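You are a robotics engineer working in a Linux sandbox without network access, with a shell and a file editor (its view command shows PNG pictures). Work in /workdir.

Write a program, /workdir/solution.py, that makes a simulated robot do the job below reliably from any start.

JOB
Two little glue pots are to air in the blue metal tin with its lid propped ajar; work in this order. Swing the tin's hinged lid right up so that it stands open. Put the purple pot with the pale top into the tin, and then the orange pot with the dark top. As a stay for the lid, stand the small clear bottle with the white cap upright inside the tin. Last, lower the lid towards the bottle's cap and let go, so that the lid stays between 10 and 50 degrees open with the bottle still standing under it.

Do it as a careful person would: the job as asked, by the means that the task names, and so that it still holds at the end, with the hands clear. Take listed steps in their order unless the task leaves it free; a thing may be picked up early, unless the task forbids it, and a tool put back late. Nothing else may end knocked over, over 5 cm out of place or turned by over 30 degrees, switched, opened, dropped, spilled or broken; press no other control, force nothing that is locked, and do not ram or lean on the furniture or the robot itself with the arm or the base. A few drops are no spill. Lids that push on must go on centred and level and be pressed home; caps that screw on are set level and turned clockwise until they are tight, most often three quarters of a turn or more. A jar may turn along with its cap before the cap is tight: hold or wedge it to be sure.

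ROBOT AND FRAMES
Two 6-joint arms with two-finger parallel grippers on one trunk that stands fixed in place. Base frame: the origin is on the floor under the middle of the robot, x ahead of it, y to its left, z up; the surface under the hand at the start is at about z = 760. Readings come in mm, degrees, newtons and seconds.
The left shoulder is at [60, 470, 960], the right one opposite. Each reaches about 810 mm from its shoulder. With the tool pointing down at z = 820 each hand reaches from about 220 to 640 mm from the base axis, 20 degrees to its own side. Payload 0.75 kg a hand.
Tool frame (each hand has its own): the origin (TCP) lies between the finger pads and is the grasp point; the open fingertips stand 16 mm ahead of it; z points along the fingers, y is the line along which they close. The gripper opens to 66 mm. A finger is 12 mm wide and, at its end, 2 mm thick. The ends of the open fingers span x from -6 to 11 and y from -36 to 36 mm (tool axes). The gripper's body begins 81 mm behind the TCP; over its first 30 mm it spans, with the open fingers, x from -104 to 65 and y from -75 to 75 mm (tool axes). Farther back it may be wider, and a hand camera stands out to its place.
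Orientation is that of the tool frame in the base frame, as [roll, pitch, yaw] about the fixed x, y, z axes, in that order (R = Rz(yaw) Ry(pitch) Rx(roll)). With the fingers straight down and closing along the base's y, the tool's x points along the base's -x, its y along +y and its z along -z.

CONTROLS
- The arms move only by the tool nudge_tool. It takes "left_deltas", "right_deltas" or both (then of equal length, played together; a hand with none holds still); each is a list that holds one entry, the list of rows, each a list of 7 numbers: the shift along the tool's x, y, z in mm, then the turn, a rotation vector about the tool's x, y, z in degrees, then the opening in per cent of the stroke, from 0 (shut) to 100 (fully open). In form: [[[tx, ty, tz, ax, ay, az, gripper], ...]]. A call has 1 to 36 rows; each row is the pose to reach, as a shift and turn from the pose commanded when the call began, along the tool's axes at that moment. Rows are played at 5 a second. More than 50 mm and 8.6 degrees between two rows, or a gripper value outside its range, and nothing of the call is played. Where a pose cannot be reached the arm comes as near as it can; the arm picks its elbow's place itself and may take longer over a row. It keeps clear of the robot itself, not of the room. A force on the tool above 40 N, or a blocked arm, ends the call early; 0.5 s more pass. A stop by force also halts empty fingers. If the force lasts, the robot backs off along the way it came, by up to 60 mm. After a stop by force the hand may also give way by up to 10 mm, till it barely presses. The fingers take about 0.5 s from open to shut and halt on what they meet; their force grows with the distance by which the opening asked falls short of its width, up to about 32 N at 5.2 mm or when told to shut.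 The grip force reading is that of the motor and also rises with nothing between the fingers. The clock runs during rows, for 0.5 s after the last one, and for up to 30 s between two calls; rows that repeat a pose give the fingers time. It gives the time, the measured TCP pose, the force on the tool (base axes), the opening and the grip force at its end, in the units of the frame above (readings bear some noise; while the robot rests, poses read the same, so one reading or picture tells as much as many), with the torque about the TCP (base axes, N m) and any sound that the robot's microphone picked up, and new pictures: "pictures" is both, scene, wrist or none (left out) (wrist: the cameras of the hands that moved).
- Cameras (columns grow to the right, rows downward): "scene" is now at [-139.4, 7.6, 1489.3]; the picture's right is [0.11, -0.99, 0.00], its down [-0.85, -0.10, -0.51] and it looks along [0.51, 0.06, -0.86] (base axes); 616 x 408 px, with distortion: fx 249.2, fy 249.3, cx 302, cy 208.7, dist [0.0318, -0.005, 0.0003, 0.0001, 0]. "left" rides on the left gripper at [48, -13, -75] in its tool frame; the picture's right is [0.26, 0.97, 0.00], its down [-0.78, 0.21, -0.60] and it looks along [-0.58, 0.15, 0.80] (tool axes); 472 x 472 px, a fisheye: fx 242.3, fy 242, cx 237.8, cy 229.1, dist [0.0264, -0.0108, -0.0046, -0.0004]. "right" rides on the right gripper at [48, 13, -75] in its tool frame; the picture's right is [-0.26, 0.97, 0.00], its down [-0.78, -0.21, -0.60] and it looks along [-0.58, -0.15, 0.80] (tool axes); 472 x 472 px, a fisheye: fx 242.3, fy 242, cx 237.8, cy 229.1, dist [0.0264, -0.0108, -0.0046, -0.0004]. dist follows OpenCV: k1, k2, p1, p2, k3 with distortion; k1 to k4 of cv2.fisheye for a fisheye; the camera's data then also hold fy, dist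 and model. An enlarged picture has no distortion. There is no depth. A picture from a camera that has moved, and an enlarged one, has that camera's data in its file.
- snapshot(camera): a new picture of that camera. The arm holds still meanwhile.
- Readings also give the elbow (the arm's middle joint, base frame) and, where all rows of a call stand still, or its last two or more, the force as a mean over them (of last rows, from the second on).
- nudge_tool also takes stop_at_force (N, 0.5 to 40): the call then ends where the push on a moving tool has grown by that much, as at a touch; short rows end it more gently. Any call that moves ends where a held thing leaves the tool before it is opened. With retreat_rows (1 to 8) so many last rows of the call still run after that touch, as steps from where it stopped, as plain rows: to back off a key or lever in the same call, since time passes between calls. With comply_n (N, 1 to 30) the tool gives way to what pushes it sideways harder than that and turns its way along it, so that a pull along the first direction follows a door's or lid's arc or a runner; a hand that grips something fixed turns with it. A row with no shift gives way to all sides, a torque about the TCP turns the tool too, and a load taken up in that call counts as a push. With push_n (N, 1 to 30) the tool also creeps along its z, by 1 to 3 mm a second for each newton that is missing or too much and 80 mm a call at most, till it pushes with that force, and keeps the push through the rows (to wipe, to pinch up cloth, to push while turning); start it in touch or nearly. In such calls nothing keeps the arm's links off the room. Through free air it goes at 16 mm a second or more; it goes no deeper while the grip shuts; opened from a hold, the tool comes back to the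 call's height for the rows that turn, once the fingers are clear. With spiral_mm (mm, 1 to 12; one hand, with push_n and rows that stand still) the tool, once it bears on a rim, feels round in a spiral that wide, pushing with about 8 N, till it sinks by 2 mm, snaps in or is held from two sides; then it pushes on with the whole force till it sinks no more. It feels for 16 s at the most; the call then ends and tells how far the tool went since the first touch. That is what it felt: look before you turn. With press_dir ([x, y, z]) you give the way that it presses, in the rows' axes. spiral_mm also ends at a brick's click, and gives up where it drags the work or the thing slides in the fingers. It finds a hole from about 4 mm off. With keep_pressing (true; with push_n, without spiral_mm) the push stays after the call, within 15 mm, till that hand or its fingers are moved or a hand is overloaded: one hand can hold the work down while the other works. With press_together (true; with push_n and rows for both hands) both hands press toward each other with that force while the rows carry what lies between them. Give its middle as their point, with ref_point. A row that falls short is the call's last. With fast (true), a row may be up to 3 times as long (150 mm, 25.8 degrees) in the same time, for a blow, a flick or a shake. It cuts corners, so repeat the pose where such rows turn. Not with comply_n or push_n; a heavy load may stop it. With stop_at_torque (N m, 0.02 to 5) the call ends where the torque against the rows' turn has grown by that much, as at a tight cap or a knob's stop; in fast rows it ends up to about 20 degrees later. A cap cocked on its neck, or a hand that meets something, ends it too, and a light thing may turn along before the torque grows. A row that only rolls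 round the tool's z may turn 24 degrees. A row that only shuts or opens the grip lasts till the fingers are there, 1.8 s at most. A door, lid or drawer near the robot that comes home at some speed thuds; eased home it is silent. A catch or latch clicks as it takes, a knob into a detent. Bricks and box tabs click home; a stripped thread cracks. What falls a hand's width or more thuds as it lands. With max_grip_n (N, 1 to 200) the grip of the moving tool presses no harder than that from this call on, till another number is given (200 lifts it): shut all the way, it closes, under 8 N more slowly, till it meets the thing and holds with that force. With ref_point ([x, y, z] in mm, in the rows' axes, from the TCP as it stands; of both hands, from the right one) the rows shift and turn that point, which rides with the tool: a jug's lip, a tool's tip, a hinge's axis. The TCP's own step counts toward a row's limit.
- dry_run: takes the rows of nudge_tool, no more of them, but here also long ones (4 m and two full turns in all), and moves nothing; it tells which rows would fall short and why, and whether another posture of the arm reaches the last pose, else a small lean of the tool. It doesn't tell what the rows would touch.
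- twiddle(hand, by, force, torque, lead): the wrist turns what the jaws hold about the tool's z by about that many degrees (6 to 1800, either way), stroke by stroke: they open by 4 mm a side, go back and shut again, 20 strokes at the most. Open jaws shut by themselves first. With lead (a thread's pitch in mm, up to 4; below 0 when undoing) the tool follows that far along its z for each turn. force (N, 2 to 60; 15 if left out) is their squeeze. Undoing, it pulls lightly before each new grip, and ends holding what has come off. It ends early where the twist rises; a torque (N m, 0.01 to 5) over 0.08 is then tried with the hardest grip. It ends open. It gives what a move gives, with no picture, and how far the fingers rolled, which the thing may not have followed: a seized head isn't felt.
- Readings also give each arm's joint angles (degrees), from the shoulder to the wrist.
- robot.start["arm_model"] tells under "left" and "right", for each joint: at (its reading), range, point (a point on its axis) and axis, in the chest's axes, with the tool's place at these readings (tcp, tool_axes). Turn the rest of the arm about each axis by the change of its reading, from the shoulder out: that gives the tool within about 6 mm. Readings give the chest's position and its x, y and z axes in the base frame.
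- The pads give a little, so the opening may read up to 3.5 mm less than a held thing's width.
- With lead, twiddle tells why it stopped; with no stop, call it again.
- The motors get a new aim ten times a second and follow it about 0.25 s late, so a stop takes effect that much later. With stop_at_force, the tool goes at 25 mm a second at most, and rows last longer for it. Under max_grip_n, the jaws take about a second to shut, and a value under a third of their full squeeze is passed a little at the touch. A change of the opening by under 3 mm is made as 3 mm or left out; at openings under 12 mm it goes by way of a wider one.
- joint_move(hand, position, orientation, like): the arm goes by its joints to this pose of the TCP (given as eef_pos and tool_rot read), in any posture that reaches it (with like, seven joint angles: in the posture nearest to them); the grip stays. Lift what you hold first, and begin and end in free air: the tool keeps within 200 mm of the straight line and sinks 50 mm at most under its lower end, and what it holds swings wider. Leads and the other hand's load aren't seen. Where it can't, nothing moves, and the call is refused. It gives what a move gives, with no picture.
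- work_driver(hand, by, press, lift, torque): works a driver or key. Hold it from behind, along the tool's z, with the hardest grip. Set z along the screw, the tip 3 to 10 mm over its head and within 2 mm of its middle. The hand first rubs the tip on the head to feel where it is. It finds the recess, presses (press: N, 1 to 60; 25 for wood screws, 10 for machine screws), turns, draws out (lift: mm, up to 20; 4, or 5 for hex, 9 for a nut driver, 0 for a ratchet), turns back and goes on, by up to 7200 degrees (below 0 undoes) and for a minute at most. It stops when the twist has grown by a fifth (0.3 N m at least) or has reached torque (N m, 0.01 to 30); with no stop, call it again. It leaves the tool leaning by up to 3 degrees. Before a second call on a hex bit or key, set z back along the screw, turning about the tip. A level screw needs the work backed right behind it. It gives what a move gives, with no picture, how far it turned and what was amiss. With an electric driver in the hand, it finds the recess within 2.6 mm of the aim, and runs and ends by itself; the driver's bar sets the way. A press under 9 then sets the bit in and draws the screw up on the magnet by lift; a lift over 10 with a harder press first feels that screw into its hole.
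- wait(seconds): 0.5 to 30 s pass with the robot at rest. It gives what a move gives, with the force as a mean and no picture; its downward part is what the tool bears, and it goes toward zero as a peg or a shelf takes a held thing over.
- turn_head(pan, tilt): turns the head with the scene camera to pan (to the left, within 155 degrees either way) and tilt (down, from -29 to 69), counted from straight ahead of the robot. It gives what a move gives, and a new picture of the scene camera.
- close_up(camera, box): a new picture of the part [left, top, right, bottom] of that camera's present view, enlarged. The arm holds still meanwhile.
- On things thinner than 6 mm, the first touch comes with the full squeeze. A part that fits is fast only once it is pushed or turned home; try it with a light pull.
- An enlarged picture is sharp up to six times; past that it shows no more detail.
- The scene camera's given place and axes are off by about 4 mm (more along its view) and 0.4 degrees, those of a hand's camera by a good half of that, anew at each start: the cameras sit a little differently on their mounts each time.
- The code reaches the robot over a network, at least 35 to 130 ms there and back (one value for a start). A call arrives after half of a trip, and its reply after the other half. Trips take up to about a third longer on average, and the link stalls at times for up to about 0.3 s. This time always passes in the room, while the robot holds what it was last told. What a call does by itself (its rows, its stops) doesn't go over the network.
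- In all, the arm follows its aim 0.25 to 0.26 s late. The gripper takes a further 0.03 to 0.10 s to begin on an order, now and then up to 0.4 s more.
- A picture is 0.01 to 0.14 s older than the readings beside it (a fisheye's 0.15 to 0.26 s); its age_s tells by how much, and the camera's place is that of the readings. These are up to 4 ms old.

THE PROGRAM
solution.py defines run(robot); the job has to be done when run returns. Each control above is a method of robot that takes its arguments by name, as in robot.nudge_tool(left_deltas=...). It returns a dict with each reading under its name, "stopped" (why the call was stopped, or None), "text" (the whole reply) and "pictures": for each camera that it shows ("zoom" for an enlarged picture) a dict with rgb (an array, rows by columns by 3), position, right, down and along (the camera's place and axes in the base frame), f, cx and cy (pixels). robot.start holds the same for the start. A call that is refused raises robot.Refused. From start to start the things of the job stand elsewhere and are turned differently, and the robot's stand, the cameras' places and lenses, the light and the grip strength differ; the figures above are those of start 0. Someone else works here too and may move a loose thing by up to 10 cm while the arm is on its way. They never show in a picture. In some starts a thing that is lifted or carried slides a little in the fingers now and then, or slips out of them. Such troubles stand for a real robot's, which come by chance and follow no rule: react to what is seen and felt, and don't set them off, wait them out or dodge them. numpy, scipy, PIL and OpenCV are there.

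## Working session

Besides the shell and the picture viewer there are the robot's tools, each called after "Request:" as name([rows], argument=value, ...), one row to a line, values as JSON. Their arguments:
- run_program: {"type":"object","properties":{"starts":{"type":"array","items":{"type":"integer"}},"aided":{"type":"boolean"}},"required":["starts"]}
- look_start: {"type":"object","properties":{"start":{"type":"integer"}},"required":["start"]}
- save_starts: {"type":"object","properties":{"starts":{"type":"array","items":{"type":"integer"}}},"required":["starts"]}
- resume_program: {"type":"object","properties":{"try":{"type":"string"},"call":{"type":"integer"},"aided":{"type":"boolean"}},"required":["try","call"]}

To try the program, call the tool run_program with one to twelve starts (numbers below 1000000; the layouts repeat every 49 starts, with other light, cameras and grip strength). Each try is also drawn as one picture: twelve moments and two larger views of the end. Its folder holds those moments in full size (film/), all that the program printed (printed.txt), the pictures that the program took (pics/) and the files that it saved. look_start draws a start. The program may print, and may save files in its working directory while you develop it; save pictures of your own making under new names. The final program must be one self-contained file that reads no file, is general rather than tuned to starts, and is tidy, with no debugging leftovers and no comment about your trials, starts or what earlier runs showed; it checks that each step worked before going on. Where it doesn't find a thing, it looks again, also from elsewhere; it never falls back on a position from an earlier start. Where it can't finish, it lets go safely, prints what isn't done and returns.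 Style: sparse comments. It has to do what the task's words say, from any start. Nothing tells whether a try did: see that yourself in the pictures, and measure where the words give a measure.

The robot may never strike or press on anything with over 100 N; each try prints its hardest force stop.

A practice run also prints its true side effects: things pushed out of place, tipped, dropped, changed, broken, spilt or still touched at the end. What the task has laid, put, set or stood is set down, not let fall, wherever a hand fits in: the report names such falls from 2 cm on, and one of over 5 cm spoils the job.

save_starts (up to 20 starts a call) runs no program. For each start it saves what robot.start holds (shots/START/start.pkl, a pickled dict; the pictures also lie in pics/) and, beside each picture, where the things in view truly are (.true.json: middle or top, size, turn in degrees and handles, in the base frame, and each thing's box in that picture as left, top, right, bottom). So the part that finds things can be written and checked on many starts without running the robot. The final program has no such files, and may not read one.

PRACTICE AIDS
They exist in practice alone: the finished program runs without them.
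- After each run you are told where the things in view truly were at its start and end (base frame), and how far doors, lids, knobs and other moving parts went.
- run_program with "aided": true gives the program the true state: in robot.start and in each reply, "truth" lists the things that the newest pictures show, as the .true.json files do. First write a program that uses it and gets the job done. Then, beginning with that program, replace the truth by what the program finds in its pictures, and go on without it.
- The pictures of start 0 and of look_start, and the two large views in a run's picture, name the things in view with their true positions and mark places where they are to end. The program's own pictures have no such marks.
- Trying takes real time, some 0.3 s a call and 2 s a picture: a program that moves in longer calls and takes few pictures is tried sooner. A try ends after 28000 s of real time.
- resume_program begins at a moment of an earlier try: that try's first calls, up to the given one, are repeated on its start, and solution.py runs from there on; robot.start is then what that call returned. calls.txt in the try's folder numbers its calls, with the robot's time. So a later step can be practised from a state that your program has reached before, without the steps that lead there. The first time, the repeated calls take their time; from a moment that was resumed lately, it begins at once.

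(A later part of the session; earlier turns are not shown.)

```bash
cd /workdir/dev && cat p1_geom.py
```

```text
"""Air two glue pots in a tin whose lid is propped ajar on a bottle.

Millimetres, degrees and newtons throughout. The world frame is the base frame as the
scene camera sees it; each hand finds its true pose in it from the grain of the bench.
A hand pose is (x, y, z, heading, lean, tilt): the jaws close across the heading, and the
fingers lean from the vertical towards the heading and tilt to its left.
"""
from collections import Counter
from contextlib import suppress
from copy import copy
from dataclasses import astuple, dataclass, replace
from functools import cache, partial
from itertools import product

import cv2
import numpy as np
from scipy.optimize import least_squares
from scipy.sparse import csr_matrix
from scipy.sparse.csgraph import dijkstra
from scipy.spatial import cKDTree
from scipy.spatial.transform import Rotation

BENCH_Z = 760.0
WORK_LOW, WORK_HIGH = np.array([225.0, -620.0]), np.array([570.0, 620.0])

TIN_HALF = np.array([120.0, 85.0])
TIN_FLOOR_Z, TIN_RIM_Z = BENCH_Z + 4, BENCH_Z + 70
HINGE_Y, HINGE_Z = 87.0, BENCH_Z + 71
LID_BOX = np.array([[-120.0, 2, 0], [120, 172, 2]])
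HINGE_BOX = np.array([[-125.0, -6, -6], [125, 6, 6]])
TAB_BOX = np.array([[-25.0, 172, 0], [25, 184, 2]])
LABEL_BOX = np.array([[-30.0, 76, 2], [30, 98, 2]])
TIN_BOX = np.array([[*-TIN_HALF, BENCH_Z], [*TIN_HALF, TIN_RIM_Z]])
LID_OPEN, PROPPED = 105.0, (10.0, 50.0)
THING_RADIUS = 17.0
CARRY_LEANS = np.array([-42.0, -30, -15, 0, 10, 20, 28, 35, 42, 48, 55])
TAB_WIDTH, TAB_PINCH, TAB_VIEW = 50.0, (0.0, 183.0, 1.0), 40.0

PINCH_DEPTH, INWARDS = 4.5, 1.0
TIN_SLIDE, TIN_MOVES = 25.0, np.array([(0, 1), (-0.7, 0.7), (-1, 0), (-0.7, -0.7), (0, -1)])
SEARCH_PLACES = [(0, 0), (40, -190), (40, 190), (-170, 0), (0, -350), (0, 350)]
MOST_TRIES = 10

UPPER_ARM, FOREARM, HAND_LENGTH = np.array([59.55, 0.0, 300.0]), 300.0, 199.7
TOOL_AXES = np.array([[0.0, 0, 1], [0, 1, 0], [-1, 0, 0]])
JOINT_RANGE = np.array([[-120.0, -98, 15, -160, 12, -160], [120, 64, 180, 160, 118, 160]])
REACH, EASY_REACH = 589.0, 560.0
TRAVEL_RADIUS = 9.0
SIGHTING_POSES = [(310, 280, 960, 0, 0), (340, 200, 940, 70, 15), (320, 120, 950, -80, 10),
                  (330, 60, 1020, -30, 35), (350, 170, 940, 120, -15), (300, 250, 930, -120, -10)]
POSE_SCALE = np.array([1, 1, 1, 1.5, 2.5, 2.5])
FOREARM_BALLS = [(0.1, 42), (0.2, 42), (0.3, 42), (0.4, 40), (0.5, 30), (0.6, 28), (0.7, 28), (0.8, 30), (0.9, 42), (1, 50)]
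FULL_OPENING, RELEASE_OPENING = 66.0, 48.0
TIP, TIP_HALF_WIDTH, FINGER_TAPER = np.array([3.3, 0.0, 16.0]), 5.1, np.array([-0.29, 0.23])


class Trouble(Exception):
    """A step that did not work out."""


def turn(axis, degrees):
    """Rotation matrices about the x (0), y (1) or z (2) axis."""
    a = np.radians(degrees)
    i, j = (axis + 1) % 3, (axis + 2) % 3
    R = np.zeros(np.shape(a) + (3, 3))
    R[..., axis, axis] = 1
    R[..., i, i] = R[..., j, j] = np.cos(a)
    R[..., j, i], R[..., i, j] = np.sin(a), -np.sin(a)
    return R


def rigid(R, p):
    T = np.zeros(np.shape(R)[:-2] + (4, 4))
    T[..., :3, :3], T[..., :3, 3], T[..., 3, 3] = R, p, 1
    return T


def from_twist(x):
    return rigid(Rotation.from_rotvec(x[3:6], degrees=True).as_matrix(), x[:3])


def twist_between(A, B):
    """Shift and rotation vector that take A to B, in the outer frame."""
    R = B[..., :3, :3] @ np.swapaxes(A[..., :3, :3], -1, -2)
    spin = Rotation.from_matrix(R).as_rotvec(degrees=True)
    return np.concatenate([B[..., :3, 3] - A[..., :3, 3], spin], -1)


def apply(T, points):
    return np.asarray(points, float) @ np.swapaxes(T[..., :3, :3], -1, -2) + T[..., None, :3, 3]


def norm(v):
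    return np.linalg.norm(v, axis=-1)


def wrap(degrees):
    return (degrees + 180) % 360 - 180


def bearing(v):
    return np.degrees(np.arctan2(v[..., 1], v[..., 0]))


def grid(*axes):
    return np.stack(np.meshgrid(*axes, indexing="ij"), -1).reshape(-1, len(axes))


def polyline(corners, spacing):
    """Poses or points after the first corner, through the others, about evenly spaced."""
    steps = np.diff(corners, axis=0)
    along = np.r_[0, np.cumsum(np.maximum(norm(steps[:, :3]), norm(steps[:, 3:]) * 3) + 1e-6)]
    at = np.linspace(0, along[-1], int(along[-1] / spacing) + 2)[1:]
    return np.transpose([np.interp(at, along, column) for column in np.transpose(corners)])


def tool_frame(pose):
    pose = np.asarray(pose, float)
    R = turn(2, pose[..., 3]) @ turn(1, -pose[..., 4]) @ turn(0, pose[..., 5]) @ np.diag([-1.0, 1, -1])
    return rigid(R, pose[..., :3])


def pose_with(tool_point, at, heading, lean, tilt=0.0):
    """The hand pose that puts a point of the tool at a place."""
    at = np.asarray(at, float)
    pose = np.stack(np.broadcast_arrays(at[..., 0], at[..., 1], at[..., 2], heading, lean, tilt), -1)
    pose[..., :3] -= (tool_frame(pose)[..., :3, :3] @ np.asarray(tool_point)[..., None])[..., 0]
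    return pose


def shifted(pose, x=0.0, y=0.0, z=0.0):
    return pose + np.array([x, y, z, 0, 0, 0])


def backed(pose, distance):
    out = np.array(pose, float)
    out[..., :3] -= distance * tool_frame(pose)[..., :3, 2]
    return out


def forward(shoulder, q):
    upper = turn(2, q[..., 0]) @ turn(1, q[..., 1])
    fore = upper @ turn(1, q[..., 2] - 90)
    R = fore @ turn(0, q[..., 3]) @ turn(1, q[..., 4]) @ turn(0, q[..., 5]) @ TOOL_AXES
    return rigid(R, shoulder + upper @ UPPER_ARM + FOREARM * fore[..., 0] + HAND_LENGTH * R[..., 2])


def weight_levers(joints):
    """The lever of the arm's weight about each joint, in metres."""
    q = joints + 0.01 * np.eye(7, 6)
    T, elbow = forward(np.zeros(3), q), turn(1, q[:, 1]) @ UPPER_ARM
    height = 0.26 * elbow[:, 2] + 0.74 * T[:, 2, 3] - 115 * T[:, 2, 2]
    return (height[:6] - height[6]) / np.radians(10)


def inverse(shoulder, T):
    """Joint angles (elbow up, wrist bent down), elbow and wrist. Out of reach, the arm is straight."""
    wrist = T[..., :3, 3] - HAND_LENGTH * T[..., :3, 2]
    w = wrist - shoulder
    out, span, upper = norm(w[..., :2]), norm(w), norm(UPPER_ARM)
    rise = np.arctan2(w[..., 2], out)
    rise = rise + np.arccos(np.clip((upper**2 + span**2 - FOREARM**2) / (2 * upper * span), -1, 1))
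    dip = np.degrees(np.arctan2(upper * np.sin(rise) - w[..., 2], out - upper * np.cos(rise)))
    q0 = bearing(w)
    q1 = np.degrees(np.arctan2(UPPER_ARM[2], UPPER_ARM[0]) - rise)
    M = turn(1, -dip) @ turn(2, -q0) @ T[..., :3, :3] @ TOOL_AXES.T
    q3 = np.degrees(np.arctan2(M[..., 1, 0], -M[..., 2, 0]))
    q4 = np.degrees(np.arccos(np.clip(M[..., 0, 0], -1, 1)))
    q5 = np.degrees(np.arctan2(M[..., 0, 1], M[..., 0, 2]))
    elbow = shoulder + turn(2, q0) @ turn(1, q1) @ UPPER_ARM
    return np.stack([q0, q1, dip - q1 + 90, q3, q4, q5], -1), elbow, wrist


@dataclass
class Tin:
    """The tin's x runs along the hinge and its y towards it; the lid's y points from hinge to tab."""
    x: float
    y: float
    yaw: float
    angle: float = 0.0

    @property
    def place(self):
        return np.array([self.x, self.y])

    def at(self, place):
        return replace(self, x=place[0], y=place[1])

    def body(self):
        return rigid(turn(2, self.yaw), [self.x, self.y, 0])

    def lid(self, angle=None):
        angle = self.angle if angle is None else angle
        return self.body() @ rigid(turn(2, 180) @ turn(0, angle), [0, HINGE_Y, HINGE_Z])

    def is_ajar(self):
        return 3 < self.angle < LID_OPEN - 2

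    def is_like(self, other):
        return norm(np.subtract(astuple(self), astuple(other))) < 8

    def local(self, xy):
        return (xy - self.place) @ turn(2, self.yaw)[:2, :2]

    def outside_by(self, xy):
        return (np.abs(self.local(xy)) - TIN_HALF).max(-1)

    def floor_z(self, xy):
        return TIN_FLOOR_Z if self.outside_by(xy) < 0 else BENCH_Z

    def moved_from(self, before, point):
        """Where a point of the tin has gone since it stood as before."""
        return apply(self.body() @ np.linalg.inv(before.body()), [point])[0]


@dataclass(eq=False)
class Thing:
    """A round thing made of parts (radius, from, to). Its foot is the point of the floor under its grip.

    rim_hue weighs the logarithms of red, green and blue so that a pot's rim stands out.
    When it has fallen, its axis is tipped from the vertical towards a heading; while it is held,
    these tell how it will be set down, with the heading counted from the hand's.
    """
    name: str
    parts: list
    top_radius: float
    rim_hue: tuple
    grip_height: float
    grip_depth: float
    grip_force: float
    least_score: float
    foot: np.ndarray = None
    tipped: float = 0.0
    heading: float = 0.0
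    placed: bool = False

    @property
    def height(self):
        return self.parts[-1][2]

    @property
    def most_slide(self):
        """How far it can slide down between the fingers and still be held."""
        return 4 + self.height / 4

    @property
    def in_tin(self):
        return self.foot is not None and self.foot[2] > BENCH_Z

    def grip_point(self, foot):
        return foot + [0, 0, np.abs(turn(1, self.tipped)[2]) @ [THING_RADIUS, 0, self.grip_height]]

    def frame(self):
        R = turn(2, self.heading) @ turn(1, self.tipped)
        along = self.grip_height if self.tipped < 135 else self.height - self.grip_height
        return rigid(R, self.grip_point(self.foot) - along * R[:, 2])

    def axis(self):
        return self.frame()[:3, 2]

    def adopt(self, share, fitted):
        """Take over the place of a fitted outline, if enough of it was found."""
        LOG("fit", self.name, share, fitted.foot, fitted.tipped, fitted.heading)
        if share > 0.68:
            self.foot, self.tipped, self.heading = fitted.foot, fitted.tipped * (fitted.tipped > 10), fitted.heading
        return share > 0.68

    def solid(self):
        return solid(self.frame(), (0, 0, 0), (0, 0, self.height), THING_RADIUS)

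    def circles(self):
        """Points round both ends of each part; the last circle is the top's."""
        outward = turn(2, np.arange(0, 360, 15))[..., 0]
        return apply(self.frame(), [radius * outward + [0, 0, z] for radius, *ends in self.parts for z in ends])

    def pose(self, foot, heading, lean):
        return pose_with(TIP - [0, 0, self.grip_depth], self.grip_point(foot), heading, lean)

    def load(self, lean):
        """Balls round the held thing in the frame of the tool that will set it down with this lean."""
        balls, there = chain((0, 0, 18 - self.most_slide, 23), (0, 0, self.height - 8, 23)), replace(self, foot=np.zeros(3))
        into_tool = np.linalg.inv(tool_frame(there.pose(there.foot, 0, lean))) @ there.frame()
        return np.c_[apply(into_tool, balls[:, :3]), balls[:, 3]]


def job_things():
    pot, bottle = [(THING_RADIUS, 0.3, 18)], [(THING_RADIUS, 0.5, 62), (11.5, 85, 99)]
    return [Thing("purple pot", pot, 15.4, (0.5, -1, 0.5), 11.5, 7, 18, 0.6),
            Thing("orange pot", pot, 15.4, (1, -0.75, -0.25), 11.5, 7, 18, 0.6),
            Thing("bottle", bottle, 11.2, None, 57, 12, 15, 0.82)]
```

```bash
cd /workdir/dev && cat p2_view.py
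```

```text
class View:
    """A picture with its lens and the camera's frame in the world."""

    def __init__(self, picture, frame=None):
        self.rgb = np.asarray(picture["rgb"], np.float32)
        axes = np.column_stack([picture["right"], picture["down"], picture["along"]])
        given = rigid(Rotation.from_matrix(axes).as_matrix(), picture["position"])
        self.frame = given if frame is None else frame
        self.focal = np.array([picture["f"], picture.get("fy", picture["f"])], float)
        self.centre = np.array([picture["cx"], picture["cy"]], float)
        self.model, self.k = picture.get("model"), picture.get("dist")
        self.clear = np.zeros(self.rgb.shape[:2], np.float32)
        self.clear[2:-2, 2:-2] = 1
        if self.model == "fisheye":
            self.clear[norm(np.indices(self.clear.shape[::-1]).T - self.centre) > self.focal[0]] = 0

    @property
    def eye(self):
        return self.frame[:3, 3]

    def project(self, points):
        d = (np.asarray(points, float) - self.eye) @ self.frame[:3, :3]
        if self.model == "fisheye":
            r = np.hypot(d[..., 0], d[..., 1]) + 1e-9
            t = np.arctan2(r, d[..., 2])
            bent = t * np.polyval([*self.k[3::-1], 1], np.minimum(t * t, 1))
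            xy = d[..., :2] * (bent / r)[..., None]
        else:
            xy = d[..., :2] / np.maximum(d[..., 2:], 1e-3)
            if self.model:
                r2 = np.minimum((xy**2).sum(-1, keepdims=True), 4)
                xy = xy * (1 + r2 * (self.k[0] + r2 * self.k[1]))
        return xy * self.focal + self.centre

    def pixels_per_mm(self, points):
        return self.focal[0] / norm(np.asarray(points) - self.eye)

    def at_height(self, point, z):
        """The point at another height that shows in the same place."""
        return point + (point - self.eye) * (z - point[2]) / (point[2] - self.eye[2])

    def sees(self, points):
        return sample(self.clear, self.project(points)) > 0.99

    def hide(self, points, grow=7):
        """Leave out the part of the picture that a convex body covers."""
        uv = np.clip(self.project(points), -20000, 20000).astype(np.int32)
        hull = cv2.convexHull(uv)
        cv2.fillConvexPoly(self.clear, hull, 0)
        cv2.polylines(self.clear, [hull], True, 0, grow)

    def from_above(self, xs, ys, z):
        """The picture laid onto a level plane, indexed [x, y], and where that is valid."""
        uv = self.project(grid(xs, ys, [z]).reshape(len(xs), len(ys), 3))
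        return sample(self.rgb, uv), sample(self.clear, uv) > 0.99


def sample(image, uv):
    flat = np.clip(uv, -1e4, 1e4).reshape(-1, 2).astype(np.float32)
    count, width = len(flat), 1024
    flat = np.pad(flat, ((0, width - count % width), (0, 0))).reshape(-1, width, 2)
    values = cv2.remap(image, flat, None, cv2.INTER_LINEAR)
    return values.reshape(-1, *image.shape[2:])[:count].reshape(uv.shape[:-1] + image.shape[2:])


def blur(image, sigma):
    return cv2.GaussianBlur(image, (0, 0), sigma)


def peak_offset(before, at, after):
    return np.clip(0.5 * (after - before) / np.maximum(2 * at - before - after, 1e-9), -1, 1)


class BenchMap:
    """The grain of the wooden bench at 1 mm a pixel, against which cameras are located."""
    XS, YS = np.arange(200.0, 510), np.arange(-640.0, 640)

    def __init__(self, views):
        self.camera = views[0].frame
        layers = [self.grain(view, self.YS) for view in views]
        cover = sum(mask for _, mask in layers)
        self.texture = sum(texture for texture, _ in layers) / np.maximum(cover, 1)
        self.wood = np.minimum(cover, 1)

    def grain(self, view, ys):
        rgb, valid = view.from_above(self.XS, ys, BENCH_Z)
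        red, _, blue = np.moveaxis(blur(rgb, 1), -1, 0)
        wood = valid & (red > 1.04 * blue) & (red < 2.4 * blue) & (red > 40)
        mask = cv2.erode(wood.astype(np.float32), np.ones((5, 5)))
        light = np.log(rgb.mean(2) + 5) * mask
        fine, broad = (blur(light, s) / (blur(mask, s) + 1e-4) for s in (1, 6))
        return np.clip(fine - broad, -0.06, 0.06) * mask, mask

    def is_bare(self, points):
        return sample(blur(self.wood, 18), (points[:, :2] - [self.XS[0], self.YS[0]])[:, ::-1]) > 0.9

    def matches(self, view, search, half):
        """Pairs of bench points: where a patch seems to be, and where the map has it."""
        reach = min(1.9 * (view.eye[2] - BENCH_Z) + 60, 1100)
        first, last = np.searchsorted(self.YS, view.eye[1] + np.array([-reach, reach]))
        if last - first < 4 * half:
            return np.zeros((2, 0, 3))
        texture, mask = self.grain(view, self.YS[first:last])
        pairs = []
        for i, j in grid(np.arange(half, len(self.XS) - half, 14), np.arange(first + half, last - half, 14)):
            seems = np.array([self.XS[i], self.YS[j], BENCH_Z])
            own = np.s_[i - half:i + half + 1, j - first - half:j - first + half + 1]
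            if norm(seems - view.eye) > reach or mask[own].mean() < 0.85:
                continue
            if self.wood[i - half:i + half + 1, j - half:j + half + 1].mean() < 0.6:
                continue
            a, b = max(0, i - half - search), max(0, j - half - search)
            area = self.texture[a:i + half + search + 1, b:j + half + search + 1]
            score = cv2.matchTemplate(area, texture[own], cv2.TM_CCOEFF_NORMED)
            _, best, _, (v, u) = cv2.minMaxLoc(score)
            if best > 0.45 and 0 < u < score.shape[0] - 1 and 0 < v < score.shape[1] - 1:
                x = self.XS[a + half + u] + peak_offset(*score[u - 1:u + 2, v])
                y = self.YS[b + half + v] + peak_offset(*score[u, v - 1:v + 2])
                pairs.append((seems, (x, y, BENCH_Z)))
        return np.reshape(pairs, (-1, 2, 3)).swapaxes(0, 1)

    def locate(self, view, search):
        """Gives rays in the camera's axes and the bench points they meet, or None if the grain is not found."""
        view = copy(view)
        for radius, half in ((search, 20), (8, 16), (4, 14)):
            seems, truly = self.matches(view, radius, half)
            if len(seems) < 20:
                return None
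            frame, rays = view.frame, (seems - view.eye) @ view.frame[:3, :3]
            x = np.zeros(6)
            for scale in (radius / 3, radius / 8, 0):
                fit = least_squares(lambda x: (on_bench(frame @ from_twist(x), rays) - truly[:, :2]).ravel(),
                                    x, loss="cauchy", f_scale=max(scale, 0.6))
                x = fit.x
            view.frame = frame @ from_twist(x)
        good = norm(fit.fun.reshape(-1, 2)) < 1.2
        if good.sum() < 20 or good.mean() < 0.7:
            return None
        some = np.flatnonzero(good)[np.linspace(0, good.sum() - 1, min(good.sum(), 40)).astype(int)]
        return rays[some], truly[some]


def on_bench(camera, rays):
    d, eye = rays @ camera[:3, :3].T, camera[:3, 3]
    return eye[:2] + d[:, :2] * (BENCH_Z - eye[2]) / d[:, 2:]


def edge_normals(view, points, tangents):
    uv = view.project(points)
    along = view.project(points + 0.5 * tangents) - uv
    return uv, along[..., ::-1] * [1, -1] / (norm(along)[..., None] + 1e-9)


def fit_edges(view, model, start, slack, reaches, image=None):
    """Move a model's outline onto the picture's edges.

    model(x) gives outline points and tangents; it is shown the first x, too, to settle which are visible.
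    Gives x and, for each point, whether it is in view and whether it has found an edge.
    """
    image = blur(np.sqrt(view.rgb) if image is None else image, 0.7).reshape(*view.clear.shape, -1)
    x = start = np.array(start, float)
    for reach in reaches:
        outline = model(x)
        points, tangents = outline(x)
        uv, normal = edge_normals(view, points, tangents)
        scale = view.pixels_per_mm(points)
        span = np.maximum(reach * scale, 2.0)
        steps = span[:, None] * np.linspace(-1, 1, 8 * int(span.max(initial=2) / 2) + 1)
        probes = uv[:, None] + steps[..., None] * normal[:, None]
        across = normal[:, None] * 0.75
        strength = norm(sum(sample(image, probes + side + across) - sample(image, probes + side - across)
                            for side in np.multiply.outer([-2, 0, 2], across[..., ::-1] * [1, -1]))
                        .reshape(*steps.shape, image.shape[2])) / 3
        in_view = (sample(view.clear, probes) > 0.99).all(1)
        best = (strength * (1 - 0.5 * (steps / span[:, None]) ** 2)).argmax(1)
        rows, k = np.arange(len(uv)), np.clip(best, 1, steps.shape[1] - 2)
        offset = steps[rows, k] + peak_offset(*(strength[rows, k + d] for d in (-1, 0, 1))) * np.diff(steps)[:, 0]
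        found = in_view & (best == k) & (strength[rows, k] > 0.3)
        edge = uv + offset[:, None] * normal
        weight = found * np.minimum(strength[rows, k], 1)

        def misses(x):
            return ((view.project(outline(x)[0]) - edge) * normal).sum(1)

        for _ in range(3):
            robust = weight / np.hypot(1, misses(x) / np.maximum(span / 3, 0.8))
            x = least_squares(lambda x: np.r_[misses(x) * robust, (x - start) / slack], x, max_nfev=8).x
    return x, in_view, found & (np.abs(misses(x)) < np.maximum(1.2 * scale, 1.2))


def line_points(a, b, spacing, trim=2.0):
    a, b = np.array(a, float), np.array(b, float)
    length = norm(b - a)
    t = np.linspace(trim, length - trim, max(2, round(length / spacing)))
    return np.stack([a + np.outer(t, b - a) / length, np.tile((b - a) / length, (len(t), 1))])


def box_outline(box, eye, spacing):
    """Points and tangents on the silhouette of a box, seen from eye in the box's own frame."""
    facing = np.array([eye < box[0], eye > box[1]])
    parts = [np.zeros((2, 0, 3))]
    for axis in range(3):
        i, j = (axis + 1) % 3, (axis + 2) % 3
        for a, b in grid([0, 1], [0, 1]):
            if facing[a, i] != facing[b, j] and box[1, axis] - box[0, axis] > 8:
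                ends = box.copy()
                ends[:, i], ends[:, j] = box[a, i], box[b, j]
                parts.append(line_points(*ends, spacing))
    return np.concatenate(parts, 1)


def behind_box(box, eye, points):
    with np.errstate(divide="ignore", invalid="ignore"):
        t = (box[:, None] - eye) / (points - eye)
    enter, leave = t.min(0).max(1), t.max(0).min(1)
    return (enter < leave) & (leave > 0) & (enter < 1 - 1 / norm(points - eye))


def tin_outline(tin, eye):
    """The edges that show from eye: a function of the tin's state, and each point's part."""
    body, lid = tin.body(), tin.lid()
    body_eye, lid_eye = (apply(np.linalg.inv(T), [eye])[0] for T in (body, lid))
    parts = {"lid": box_outline(LID_BOX, lid_eye, 7), "tab": box_outline(TAB_BOX, lid_eye, 2.5)}
    parts["tab"] = parts["tab"][:, parts["tab"][0, :, 1] > TAB_BOX[0, 1] + 1]
    if lid_eye[2] > 0.2 * norm(lid_eye):
        parts["label"] = box_outline(LABEL_BOX, lid_eye, 5)
    walls = []
    for axis, sign in grid([0, 1], [-1, 1]):
        ends = np.array([-TIN_HALF + 10, TIN_HALF - 10])
        ends[:, axis] = sign * TIN_HALF[axis]
        if sign * body_eye[axis] > TIN_HALF[axis] + 15:
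            walls.append(line_points(*np.c_[ends, [BENCH_Z + 1] * 2], 14))
        if tin.angle > 8:
            walls.append(line_points(*np.c_[ends, [TIN_RIM_Z] * 2], 7))
    if walls:
        parts["body"] = np.concatenate(walls, 1)
    names = np.concatenate([[name] * part.shape[1] for name, part in parts.items()])
    local = np.concatenate(list(parts.values()), 1)

    def outline(state):
        frames = np.where((names == "body")[:, None, None], state.body(), state.lid())
        points, tangents = (frames[:, :3, :3] @ local[..., None])[..., 0]
        return points + frames[:, :3, 3], tangents

    world = outline(tin)[0]
    in_lid, in_body = (apply(np.linalg.inv(T), world) for T in (lid, body))
    hidden = behind_box(LID_BOX + [[0, 0, 0.8], [0, 0, -0.8]], lid_eye, in_lid) & (names != "lid")
    hidden |= behind_box(TAB_BOX + [[-1], [1]], lid_eye, in_lid) & (names != "tab")
    hidden |= behind_box(TIN_BOX + [[1], [-1]], body_eye, in_body)
    hidden |= behind_box(HINGE_BOX, lid_eye, 3 * in_lid - 2 * lid_eye) & (names != "body") & (tin.angle > 8)
    names, local = names[~hidden], local[:, ~hidden]
    return outline, names


def fit_tin(view, tin, pivot, slack, reaches):
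    """Refine a tin, which may also seem to lie higher and be tipped about a pivot.

    Gives the tin, its seeming rise and, for each part in view, the share of its outline that was found.
    """
    parts = {}

    def model(x):
        outline, names = tin_outline(Tin(*x[:4]), view.eye)
        along = np.abs(outline(tin)[1] @ tin.body()[:3, 0]) > 0.7
        parts.update({name: names == name for name in ("lid", "tab", "label")}, along=along, across=~along, all=True)

        def tipped(x):
            points, tangents = outline(Tin(*x[:4]))
            return apply(from_twist(np.r_[0, 0, x[4:], 0]), points - pivot) + pivot, tangents
        return tipped

    x, in_view, found = fit_edges(view, model, [*astuple(tin), 0, 0, 0], np.array(slack), reaches)
    shares = {name: found[part & in_view].mean() for name, part in parts.items() if (part & in_view).sum() >= 6}
    return Tin(*x[:4].tolist()), x[4], shares


def fit_near_tin(view, guess, pivot):
    slack, fits = [2, 2, 0.5, 0.4 if guess.is_ajar() else 0.01, 0.8, 0.2, 0.2], []
    for reaches in (5, 3, 1.5, 1.5), (3, 1.5), (9, 5, 3, 1.5), (7, 4, 2, 1.5):
        tin, rise, shares = fit_tin(view, guess, pivot, slack, reaches)
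        fits.append((min(shares.get("all", 0), shares.get("along", 1) + 0.2, shares.get("across", 1) + 0.2), tin, rise))
        if fits[-1][0] > 0.92:
            break
    return max(fits, key=lambda fit: fit[0])


def fit_distant_tin(view, guess):
    """Refine a rough guess. Gives the tin and a score up to 1."""
    middle = np.array([guess.x, guess.y, TIN_RIM_Z])
    tin, rise, shares = fit_tin(view, guess, middle, [20, 20, 10, 10 if guess.angle else 0.01, 5, 0.2, 0.2], (14, 8, 4, 2))
    x, y, _ = [tin.x, tin.y, 0] - rise * (middle - view.eye) / (middle - view.eye)[2]
    angle = tin.angle if tin.is_ajar() else LID_OPEN * (tin.angle > 90)
    marks = [shares.get("lid", 0) + 0.08] if angle > 8 else [shares[part] + 0.3 for part in ("tab", "label") if part in shares]
    return Tin(x, y, tin.yaw, angle), min(shares.get("all", 0), min(marks, default=0))


def blueness(rgb):
    red, green, blue = np.moveaxis(rgb + 8, -1, 0)
    return np.clip((np.log(blue / red) - 0.25) / 0.25, 0, 1) * (green > 0.95 * red)


def is_tin_place(xy):
    return (np.abs(np.subtract(xy, [450, 0])) < [190, 440]).all(-1)


def shut_tin_guesses(view, count=3):
    """Places where a blue rectangle of the lid's size, with a label in its middle, lies; each both ways round."""
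    step = 4.0
    xs, ys = np.arange(120, 800, step), np.arange(-720, 720, step)
    rgb, _ = view.from_above(xs, ys, HINGE_Z + LID_BOX[1, 2])
    light = np.log(rgb[..., 2] + 20)
    blue = blueness(rgb) * np.exp(-blur(np.abs(light - blur(light, 1.5)), 1) / 0.1)
    blue *= np.clip(rgb[..., 2] / np.percentile(rgb[..., 2], 60), 0, 1)
    offsets = grid(*[np.arange(-42, 43) * step] * 2).reshape(85, 85, 2)
    yaws, scores = np.arange(0, 180, 4.0), []
    for yaw in yaws:
        local = np.abs(Tin(0, 0, yaw).local(offsets))
        out = (local - TIN_HALF).max(-1)
        label = (local < (LABEL_BOX[1, :2] - LABEL_BOX[0, :2]) / 2).all(-1)
        zones = ((out < -16) & ~label, 0.6), ((out < 0) & (out >= -16), 0.8), ((out >= 0) & (out < 16), -0.8), (label, -0.4)
        scores.append(cv2.filter2D(blue.astype(np.float32), -1, sum(w * z / z.sum() for z, w in zones)))
    scores, guesses = np.array(scores), []
    scores[:, ~is_tin_place(grid(xs, ys)).reshape(len(xs), -1)] = -9
    for _ in range(count):
        k, i, j = np.unravel_index(scores.argmax(), scores.shape)
        guesses.append([Tin(xs[i], ys[j], yaws[k]), Tin(xs[i], ys[j], yaws[k] - 180)])
        scores[:, max(0, i - 12):i + 12, max(0, j - 12):j + 12] = -9
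    return guesses


def edge_maps(view, spread):
    """How strongly edges of eight directions stand out."""
    image = blur(np.log(view.rgb + 20), 1)
    slopes = [np.clip(cv2.Sobel(image, -1, *d) / 0.3, -1, 1) for d in ((1, 0), (0, 1))]
    edges = [blur(norm(np.cos(a) * slopes[0] + np.sin(a) * slopes[1]).astype(np.float32), spread)
             for a in np.arange(8) * np.pi / 8]
    return np.array(edges) - np.mean(edges, 0)


def best_shift(view, edges, points, tangents, reach, step):
    """The level shift that lays an outline best onto edges, and its score."""
    shifts = grid(*[np.arange(-reach, reach + 1, step)] * 2, [0])
    sector = np.round(bearing(edge_normals(view, points, tangents)[1]) / 22.5).astype(int) % 8
    uv = np.clip(view.project(points + shifts[:, None]), 0, np.array(view.clear.shape[::-1]) - 1).astype(int)
    score = edges[sector, uv[..., 1], uv[..., 0]].mean(1)
    return shifts[score.argmax()], score.max()


def best_of(scored, count):
    return [item for _, item in sorted(scored, key=lambda pair: -pair[0])[:count]]


def shifted_tin_guesses(view, tin):
    """Places near a tin's last one where its outline lies on edges."""
    edges = edge_maps(view, 3 * view.pixels_per_mm([tin.x, tin.y, TIN_RIM_Z]))
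    outline, guesses = tin_outline(tin, view.eye)[0], []
    for yaw in tin.yaw + np.arange(-30, 31, 3):
        (dx, dy, _), score = best_shift(view, edges, *outline(replace(tin, yaw=yaw)), 114.0, 6)
        guesses.append((score, Tin(tin.x + dx, tin.y + dy, yaw, tin.angle)))
    return best_of(guesses, 4)


def hue_map(view, thing):
    logs = np.log(view.rgb + 10)
    return (logs.min(2) if thing.rim_hue is None else logs @ thing.rim_hue).astype(np.float32)


def find_tops(view, thing, low, high, floor_z):
    """Places within a rectangle where the thing's round top shows: (score, foot), the best first."""
    if (high <= low).any():
        return []
    border, r = 25, thing.top_radius
    xs, ys = (np.arange(a - border, b + border + 0.5) for a, b in zip(low, high))
    points = grid(xs, ys, [floor_z + thing.height]).reshape(len(xs), len(ys), 3)
    hue = blur(hue_map(view, thing), max(0.3, 0.35 * view.pixels_per_mm(points[::10, ::10]).max()))
    flat = np.where(view.sees(points), sample(hue, view.project(points)), np.float32("nan"))

    def at(radius, direction):
        dx, dy = radius * direction[:2] + border
        size = len(ys) - 2 * border, len(xs) - 2 * border
        return cv2.warpAffine(flat, np.array([[1, 0, -dy], [0, 1, -dx]]), size)

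    total, count = 0, 0
    for d in turn(2, np.arange(0, 360, 15))[..., 0]:
        if thing.rim_hue is None:
            contrast = (np.minimum(at(r - 1.3, d), at(r - 7, d)) - at(r + 1.3, d)) / 0.15
        else:
            rim = at(r + 0.8, d)
            contrast = np.minimum(rim - np.maximum(at(r - 2, d), at(r - 8, d)), 2 * (rim - at(r + 6, d) + 0.03)) / 0.1
        total, count = total + np.tanh(np.nan_to_num(contrast)), count + np.isfinite(contrast)
    score, found = total / np.maximum(count, 16), []
    smooth = np.pad(blur(score, 1.0), 1, "edge")
    while len(found) < 3 and score.max() > 0.25:
        i, j = np.unravel_index(np.where(score > 0.25, smooth[1:-1, 1:-1], -1).argmax(), score.shape)
        offset = peak_offset(*smooth[i:i + 3, j + 1]), peak_offset(*smooth[i + 1, j:j + 3])
        found.append((float(score[i, j]), np.r_[np.add(low, (i, j)) + offset, floor_z]))
        score[max(0, i - 20):i + 20, max(0, j - 20):j + 20] = 0
    return sorted(found, key=lambda hit: -hit[0])


def thing_outline(thing, eye):
    """The edges that show from eye: a function of the thing's state."""
    eye = apply(np.linalg.inv(thing.frame()), [eye])[0]
    outward = turn(2, np.arange(0, 360, 10))[..., 0]
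    parts = []
    for radius, low, high in thing.parts:
        facing = outward @ eye > radius
        arcs = [(low, facing | (eye[2] < low))] + [(high, facing | (eye[2] > high))] * (high == thing.height)
        for height, shows in arcs:
            parts.append(np.stack([(radius - 0.3) * outward + [0, 0, height], outward @ turn(2, 90).T])[:, shows])
        if norm(eye[:2]) > 2 * radius:
            for side in (-1, 1):
                edge = radius * turn(2, bearing(eye) + side * np.degrees(np.arccos(radius / norm(eye[:2]))))[:, 0]
                parts.append(line_points(edge + [0, 0, low], edge + [0, 0, high], 2.5))
    points, tangents = np.concatenate(parts, 1)
    return lambda state: (apply(state.frame(), points), tangents @ state.frame()[:3, :3].T)


def fit_thing(view, guess, reach):
    """Refine where and how a thing lies. Gives the share of its edges that was found, and the thing."""
    def state(x):
        return replace(guess, foot=x[:3], tipped=x[3], heading=x[4])

    def model(x):
        outline = thing_outline(state(x), view.eye)
        return lambda x: outline(state(x))

    slack = np.array([5, 5, 1, 8 if guess.tipped % 90 else 0.01, 10])
    fits = []
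    for reaches in (reach, 3, 1.5), (2, 1.5):
        x, in_view, found = fit_edges(view, model, [*guess.foot, guess.tipped, guess.heading], slack, reaches)
        x[2:4] = guess.foot[2], np.clip(round(x[3]), 0, max(guess.tipped, 90))
        fits.append((found.sum() / max(in_view.sum(), 0.5 * len(found), 1), state(x)))
    return max(fits, key=lambda fit: fit[0])


def best_silhouette(view, hue, thing, reach):
    """The level shift at which a thing's hue best fills its silhouette: a score up to 1, and the shifted thing."""
    middle, eye = thing.grip_point(thing.foot), apply(np.linalg.inv(thing.frame()), [view.eye])[0]
    shifts = grid(*[np.arange(-reach, reach + 1, 2)] * 2, [0])
    moves = (view.project(middle + shifts) - view.project(middle))[:, None]
    hull = cv2.convexHull(view.project(thing.circles()).reshape(-1, 2).astype(np.float32))[:, 0]
    rim = polyline(np.r_[hull, hull[:1]], cv2.arcLength(hull, True) / 48)
    along = np.roll(rim, -1, 0) - np.roll(rim, 1, 0)
    outward = along[:, ::-1] * [1, -1] / norm(along)[:, None] * view.pixels_per_mm(middle)
    deep, inside, outside = (sample(hue, rim + d * outward + moves) for d in (-5, -1.5, 3))
    score = np.tanh((np.maximum(deep, inside) - outside) / 0.12).mean(1)
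    if thing.rim_hue is None:
        score -= norm(eye[:2]) < 0.5 * norm(eye)
    else:
        top_shows = eye[2] > thing.height / 2
        face = view.project(apply(thing.frame(), grid([-6, 6], [-6, 6], [thing.height * top_shows])))
        coloured = (sample(hue, face + moves) > outside.mean(1, keepdims=True) + 0.1).mean(1)
        score -= np.abs(coloured - (not top_shows)) * max(abs(eye[2]) / norm(eye) - 0.15, 0.01)
    return score.max(), replace(thing, foot=thing.foot + shifts[score.argmax()])


def find_fallen(view, thing, low, high, floor_z):
    """How the thing most likely lies within a rectangle: a score up to 1, and the thing."""
    places = grid(*(np.arange(a, b, 2) for a, b in zip(low + [20, 0], high)), [BENCH_Z + THING_RADIUS])
    places, found = places[view.sees(places)], [(0.0, thing)]
    if not len(places):
        return found[0]
    scale, hue = np.median(view.pixels_per_mm(places)), blur(np.maximum(hue_map(view, thing), 0.22), 0.6)
    strength = sample(blur(np.maximum(hue - blur(hue, 30 * scale), 0) ** 2, 6 * scale), view.project(places))
    slants, ends = ([25, 45, 65, 90], [0]) if thing.rim_hue is None else ([90], [0, 180])

    def laid(place, tipped, heading):
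        guess = replace(thing, foot=np.array([0, 0, floor_z(place[:2])]), tipped=tipped, heading=heading)
        mark = apply(guess.frame(), [(0, 0, thing.height - 9)])[0]
        return best_silhouette(view, hue, replace(guess, foot=guess.foot + view.at_height(place, mark[2]) - mark), 12)

    while len(found) < 28 and strength.max() > 0.008:
        place = places[strength.argmax()]
        strength[norm(places - place) < 30] = 0
        guesses = best_of([laid(place, *way) for way in grid(slants, np.arange(0, 360, 10))], 3)
        guesses += best_of([laid(place, end, 0) for end in ends], 1)
        for share, fitted in (fit_thing(view, guess, 4) for guess in guesses):
            whole = view.sees(fitted.circles()).mean() > 0.8
            found.append((whole * (share + best_silhouette(view, hue, fitted, 0)[0]) / 2, fitted))
    return max(found, key=lambda hit: hit[0])
```

```bash
cd /workdir/dev && cat p3_robot.py
```

```text
class Head:
    """The scene camera."""
    SLACK = np.array([5, 5, 8, 0.5, 0.5, 0.5])

    def __init__(self, robot):
        self.robot = robot
        self.error = np.zeros(6)
        self.picture = robot.start["pictures"]["scene"]

    def view(self, picture):
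        view = View(picture)
        view.frame = view.frame @ from_twist(self.error)
        return view

    def turn(self, pan, tilt):
        self.picture = self.robot.turn_head(pan=pan, tilt=tilt)["pictures"]["scene"]

    def whole(self):
        return self.view(self.robot.snapshot(camera="scene")["pictures"]["scene"])

    def zoom_picture(self, points):
        view = self.view(self.picture)
        uv = view.project(points).reshape(-1, 2)
        size = np.array(view.clear.shape[::-1])
        half = np.minimum(max((np.ptp(uv, axis=0) / size).max(), 1 / 6), 1) * size / 2
        middle = np.clip((uv.min(0) + uv.max(0)) / 2, half, size - half)
        box = [int(v) for v in np.r_[middle - half, middle + half]]
        return self.robot.close_up(camera="scene", box=box)["pictures"]["zoom"]

    def zoom(self, points):
        return self.view(self.zoom_picture(points))


def finger_corners(opening, sign):
    """Corners of a convex body round one finger, in the tool's frame."""
    corners = []
    for back, wider in ((0, 0), (60, 10), (75, 0)):
        xs = TIP[0] + TIP_HALF_WIDTH * np.array([-1, 1]) + FINGER_TAPER * back + [0, wider]
        corners.append(grid(xs, sign * (opening / 2 + np.array([0, 2 + min(0.4 * back, 24)])), [TIP[2] - back]))
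    return np.concatenate(corners)


def fingertip_outline():
    low, high = TIP[0] - TIP_HALF_WIDTH, TIP[0] + TIP_HALF_WIDTH
    lines = []
    for sign in (-1, 1):
        a, b = (np.array([x, sign * (FULL_OPENING / 2 + 0.4), TIP[2]]) for x in (low, high))
        lines += [line_points(a, b, 1, 1.5),
                  line_points(a, a + 30 * np.array([FINGER_TAPER[0], sign * 0.06, -1]), 2, 1.5),
                  line_points(b, b + 25 * np.array([FINGER_TAPER[1], sign * 0.36, -1]), 2, 1.5)]
    return np.concatenate(lines, 1)


class Hand:
    """One arm, moved by true poses: allows for its joints' offsets, friction and sag."""
    FRICTION = np.array([0.14, 0.48, 0.3, 0.09, 0.22, 0.2])
    LOADED_FRICTION = np.array([0, 1.65, 0.61, 2.5, 1.2, 0])
    SAG = np.array([0, 3.53, 1.77, 13.3, 7.85, 0])
    SLACK = np.array([1.5, 0.7, 0.7, 3, 3, 3, 2, 2, 2, 0.25, 0.25, 0.25])

    def __init__(self, robot, side):
        self.robot, self.side = robot, side
        self.reading = robot.start
        self.shoulder = np.round(np.add(robot.start["chest position"], robot.start["arm_model"][side]["point"][1]))
        self.mount = np.linalg.inv(self.read_frame()) @ View(robot.start["pictures"][side]).frame
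        self.error = np.zeros(12)
        self.sightings, self.bad_poses = [], []
        self.grip = 100.0
        self.pose = self.held_width = None
        self.rest = np.array([300, np.sign(self.shoulder[1]) * 500, 1100, 0, 0, 0])
        self.command, self.play, self.adrift = self.joints, np.zeros(6), False

    def read_frame(self):
        R = Rotation.from_euler("xyz", self.reading[self.side + "_tool_rot"], degrees=True).as_matrix()
        return rigid(R, self.reading[self.side + "_eef_pos"])

    @property
    def joints(self):
        return inverse(self.shoulder, self.read_frame())[0]

    @property
    def opening(self):
        return self.reading[self.side + "_grip_width"]

    @property
    def cut_short(self):
        """Why the last move ended early, if it did."""
        return self.reading["stopped"] or "out of reach" * ("out of reach" in self.reading["text"])

    def frame(self, joints=None, error=None):
        """Where the tool truly is."""
        joints = self.joints if joints is None else joints
        error = self.error if error is None else error
        return forward(self.shoulder + error[6:9], joints + error[:6])

    def camera(self, joints=None, error=None):
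        error = self.error if error is None else error
        twist = from_twist(np.r_[0, 0, 0, error[9:]])
        twist[:3, 3] = TIP - twist[:3, :3] @ TIP
        return self.frame(joints, error) @ twist @ self.mount

    def posture(self, poses):
        """Joint readings, elbow and wrist for true poses."""
        joints, elbow, wrist = inverse(self.shoulder + self.error[6:9], tool_frame(poses))
        return joints - self.error[:6], elbow, wrist

    def is_resting(self):
        return np.allclose(tool_frame(self.pose), tool_frame(self.rest), atol=0.01)

    def miss(self):
        return self.pose[:3] - self.frame()[:3, 3]

    def jump(self, pose):
        """Go to a pose in free air by the joints, which also makes the commanded pose known."""
        self.command, self.pose, self.adrift = self.aim(self.posture(pose)[0]), np.array(pose, float), False
        frame = forward(self.shoulder, self.command)
        angles = Rotation.from_matrix(frame[:3, :3]).as_euler("xyz", degrees=True)
        self.reading = self.robot.joint_move(hand=self.side, position=frame[:3, 3].tolist(), orientation=angles.tolist())

    def play_rows(self, aims, **options):
        """Command joint aims, adding rows where two lie too far apart."""
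        rows, last = [], self.command
        for aim in aims:
            gap = twist_between(*forward(self.shoulder, np.array([last, aim])))
            rows += list(np.linspace(last, aim, 2 + int(max(norm(gap[:3]) / 42, norm(gap[3:]) / 7.5)))[1:])
            last = aim
        for part in np.array_split(rows, -(-len(rows) // 36)):
            steps = np.linalg.inv(forward(self.shoulder, self.command)) @ forward(self.shoulder, part)
            deltas = np.c_[twist_between(np.eye(4), steps), np.full(len(steps), self.grip)]
            self.reading = self.robot.nudge_tool(**{self.side + "_deltas": [deltas.tolist()]}, **options)
            self.command = part[-1]
            if self.cut_short:
                self.play, self.adrift = np.zeros(6), True
                self.command = (self.joints + self.aim(self.joints)) / 2
                return

    def aim(self, joints):
        """The command that brings the joints to these readings."""
        levers = weight_levers(joints)
        return joints + self.SAG * levers + (self.FRICTION + self.LOADED_FRICTION * np.abs(levers)) * self.play

    def step(self, poses):
        """One call through closely spaced poses. Gives the index of the one it got to."""
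        last, aims = self.joints, []
        for wanted in self.posture(poses)[0]:
            self.play = np.clip(self.play + (wanted - last) / 0.06, -1, 1)
            aims.append(self.aim(wanted))
            last = wanted
        self.play_rows(aims + aims[-1:])
        if self.cut_short:
            return norm(twist_between(self.frame(), tool_frame(poses)) * [1, 1, 1, 3, 3, 3]).argmin()
        if self.adrift and not self.held_width:
            self.command, self.adrift = self.aim(self.joints), False
        return len(poses) - 1

    def follow(self, corners, spacing=20.0):
        """Move along a path. A stretched arm reads its own friction as a force, so there a stop is tried again."""
        ahead, stops = polyline(unwound(self.shoulder, [self.pose, *corners]), spacing), 0
        while len(ahead):
            leeway, reached = 40 if self.adrift else 20, self.step(ahead[:6 if self.adrift else 24])
            self.pose, ahead = ahead[reached], ahead[reached + (not self.cut_short):]
            stops += bool(self.cut_short)
            if self.held_width and (self.opening < self.held_width - 6 or "left the tool" in self.cut_short):
                self.held_width = None
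                raise Trouble(f"the {self.side} hand has lost its hold")
            if self.held_width and "thud" in self.reading["text"]:
                raise Trouble("something was heard to fall")
            stretched = norm(self.posture(self.pose)[2] - self.shoulder) > EASY_REACH
            if stops > 3 * stretched or norm(self.miss()) > leeway:
                self.adrift = True
                raise Trouble(f"the {self.side} hand is held back")

    def arrive(self, corners, tolerance):
        """Move slowly, and make up for a small miss."""
        self.follow(corners, 3)
        for _ in range(2):
            if 0.6 * tolerance < norm(self.miss()) < 2 * tolerance:
                self.step(np.array([self.pose] * 4))
        if norm(self.miss()) > tolerance:
            raise Trouble(f"the {self.side} hand did not get to its place")

    def touch_down(self, corners, early):
        """Go down a path, the last of it in small steps and only till the floor bears what is held."""
        poses = polyline(unwound(self.shoulder, [self.pose, *corners]), 5)
        high = poses[:, 2] > poses[-1, 2] + early
        self.follow(poses[high], 10)
        for pose in poses[~high]:
            before = self.frame()[2, 3]
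            self.follow([pose], 3)
            LOG("sink", self.miss(), before - self.frame()[2, 3])
            if self.miss()[2] < -3 and before - self.frame()[2, 3] < 2:
                break

    def set_grip(self, opening, **options):
        """Move the jaws and wait till they are there or press on something."""
        self.grip, self.play = 100 * opening / FULL_OPENING, np.zeros(6)
        aim = self.aim(self.joints)
        for _ in range(3):
            self.play_rows([aim] * 6, **options)
            if abs(self.opening - opening) < 3.5 or self.reading[self.side + "_gripper_force"] > 5 or self.cut_short:
                break

    def grasp(self, width, force):
        self.set_grip(0, max_grip_n=force)
        if norm(self.miss()) > 5:
            raise Trouble(f"the {self.side} hand drifted as it closed")
        if not width - 4 < self.opening < width + 2.5:
            raise Trouble(f"the {self.side} hand closed to {self.opening:.0f} mm instead of {width:.0f}")
        self.held_width = width

    def release(self, opening):
        self.held_width = None
        self.set_grip(opening)

    def hulls(self):
        """Corners of convex bodies round the upper arm, the forearm and the hand."""
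        _, elbow, wrist = inverse(self.shoulder, self.frame())
        cube = grid(*[[-45, 45]] * 3)
        body = np.r_[grid([-115, 75], [-80, 80], [-HAND_LENGTH, -65]), grid([-15, 20], [-40, 40], [TIP[2] + 15])]
        return np.r_[self.shoulder + cube, elbow + cube], np.r_[elbow + cube, wrist + cube], apply(self.frame(), body)

    def picture(self):
        return self.robot.snapshot(camera=self.side)["pictures"][self.side]

    def view(self, picture):
        view = View(picture, self.camera())
        for sign in (-1, 1):
            view.hide(apply(self.frame(), finger_corners(self.opening, sign)))
            view.hide(apply(self.frame(), grid([-25, 35], sign * (self.opening / 2 + np.array([0, 45])), [-40, -65])))
        return view

    def find_bearings(self, bench, outwards):
        """Look at the bench from several poses to learn the arm's errors. Tells whether that worked."""
        side, pictures = np.sign(self.shoulder[1]), []
        for x, y, z, swivel, lean in SIGHTING_POSES:
            place = np.array([x, side * (y + outwards), z])
            self.follow([(*place, bearing(place - self.shoulder) - side * swivel, lean, 0)], 25)
            pictures.append(self.picture())
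            self.sight(pictures[-1], bench)
        self.follow([self.rest], 25)
        return len(self.sightings) > 2 and self.find_fingertips(pictures)

    def find_fingertips(self, pictures):
        """Fix the camera's place on the hand from where the open fingers show."""
        view = View(pictures[0], self.mount)
        image = np.mean([4 * np.log(View(picture).rgb.max(2) + 10) for picture in pictures], 0)
        points, tangents = fingertip_outline()
        shift, _, found = fit_edges(view, lambda _: lambda x: (points - x, tangents), np.zeros(3), 10, (8, 4, 2, 1), image)
        if found.mean() > 0.7:
            self.mount = rigid(view.frame[:3, :3], view.eye + shift)
        return found.mean() > 0.7

    def sight(self, picture, bench):
        """Keep what a picture shows of the bench's grain, and refit the arm's errors."""
        seen = bench.locate(self.view(picture), 16 if len(self.sightings) > 2 else 40)
        if seen is None:
            return False
        rays, points = seen
        tool, here = self.frame(), on_bench(self.camera(), rays)
        wobbles = np.diag([0.5, 0.5, 0.5, 0.15, 0.15, 0.1])
        J = np.transpose([(on_bench(tool @ from_twist(w) @ np.linalg.inv(tool) @ self.camera(), rays) - here).ravel()
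                          for w in wobbles])
        whiten = np.linalg.inv(np.linalg.cholesky(J @ J.T + 0.4**2 * np.eye(len(J))))
        self.sightings.append((self.joints, rays, apply(np.linalg.inv(bench.camera), points), whiten))
        self.error = least_squares(self.misfit, self.error, args=(bench.camera,), x_scale=self.SLACK).x
        return True

    def misfit(self, error, scene_camera):
        parts = [whiten @ (on_bench(self.camera(joints, error), rays) - on_bench(scene_camera, scene_rays)).ravel()
                 for joints, rays, scene_rays, whiten in self.sightings]
        return np.concatenate([*parts, error / self.SLACK])

    def look(self, bench):
        picture = self.picture()
        self.sight(picture, bench)
        return self.view(picture)


def calibrate_scene(head, hands, bench):
    """Fit the scene camera's own error together with those of the arms."""
    given = bench.camera @ np.linalg.inv(from_twist(head.error))

    def misfit(x):
        camera = given @ from_twist(x[:6])
        return np.concatenate([x[:6] / head.SLACK] + [h.misfit(e, camera) for h, e in zip(hands, x[6:].reshape(-1, 12))])

    x = np.concatenate([head.error] + [hand.error for hand in hands])
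    x = least_squares(misfit, x, x_scale=np.concatenate([head.SLACK] + [hand.SLACK for hand in hands])).x
    head.error = x[:6]
    for hand, error in zip(hands, x[6:].reshape(-1, 12)):
        hand.error = error
```

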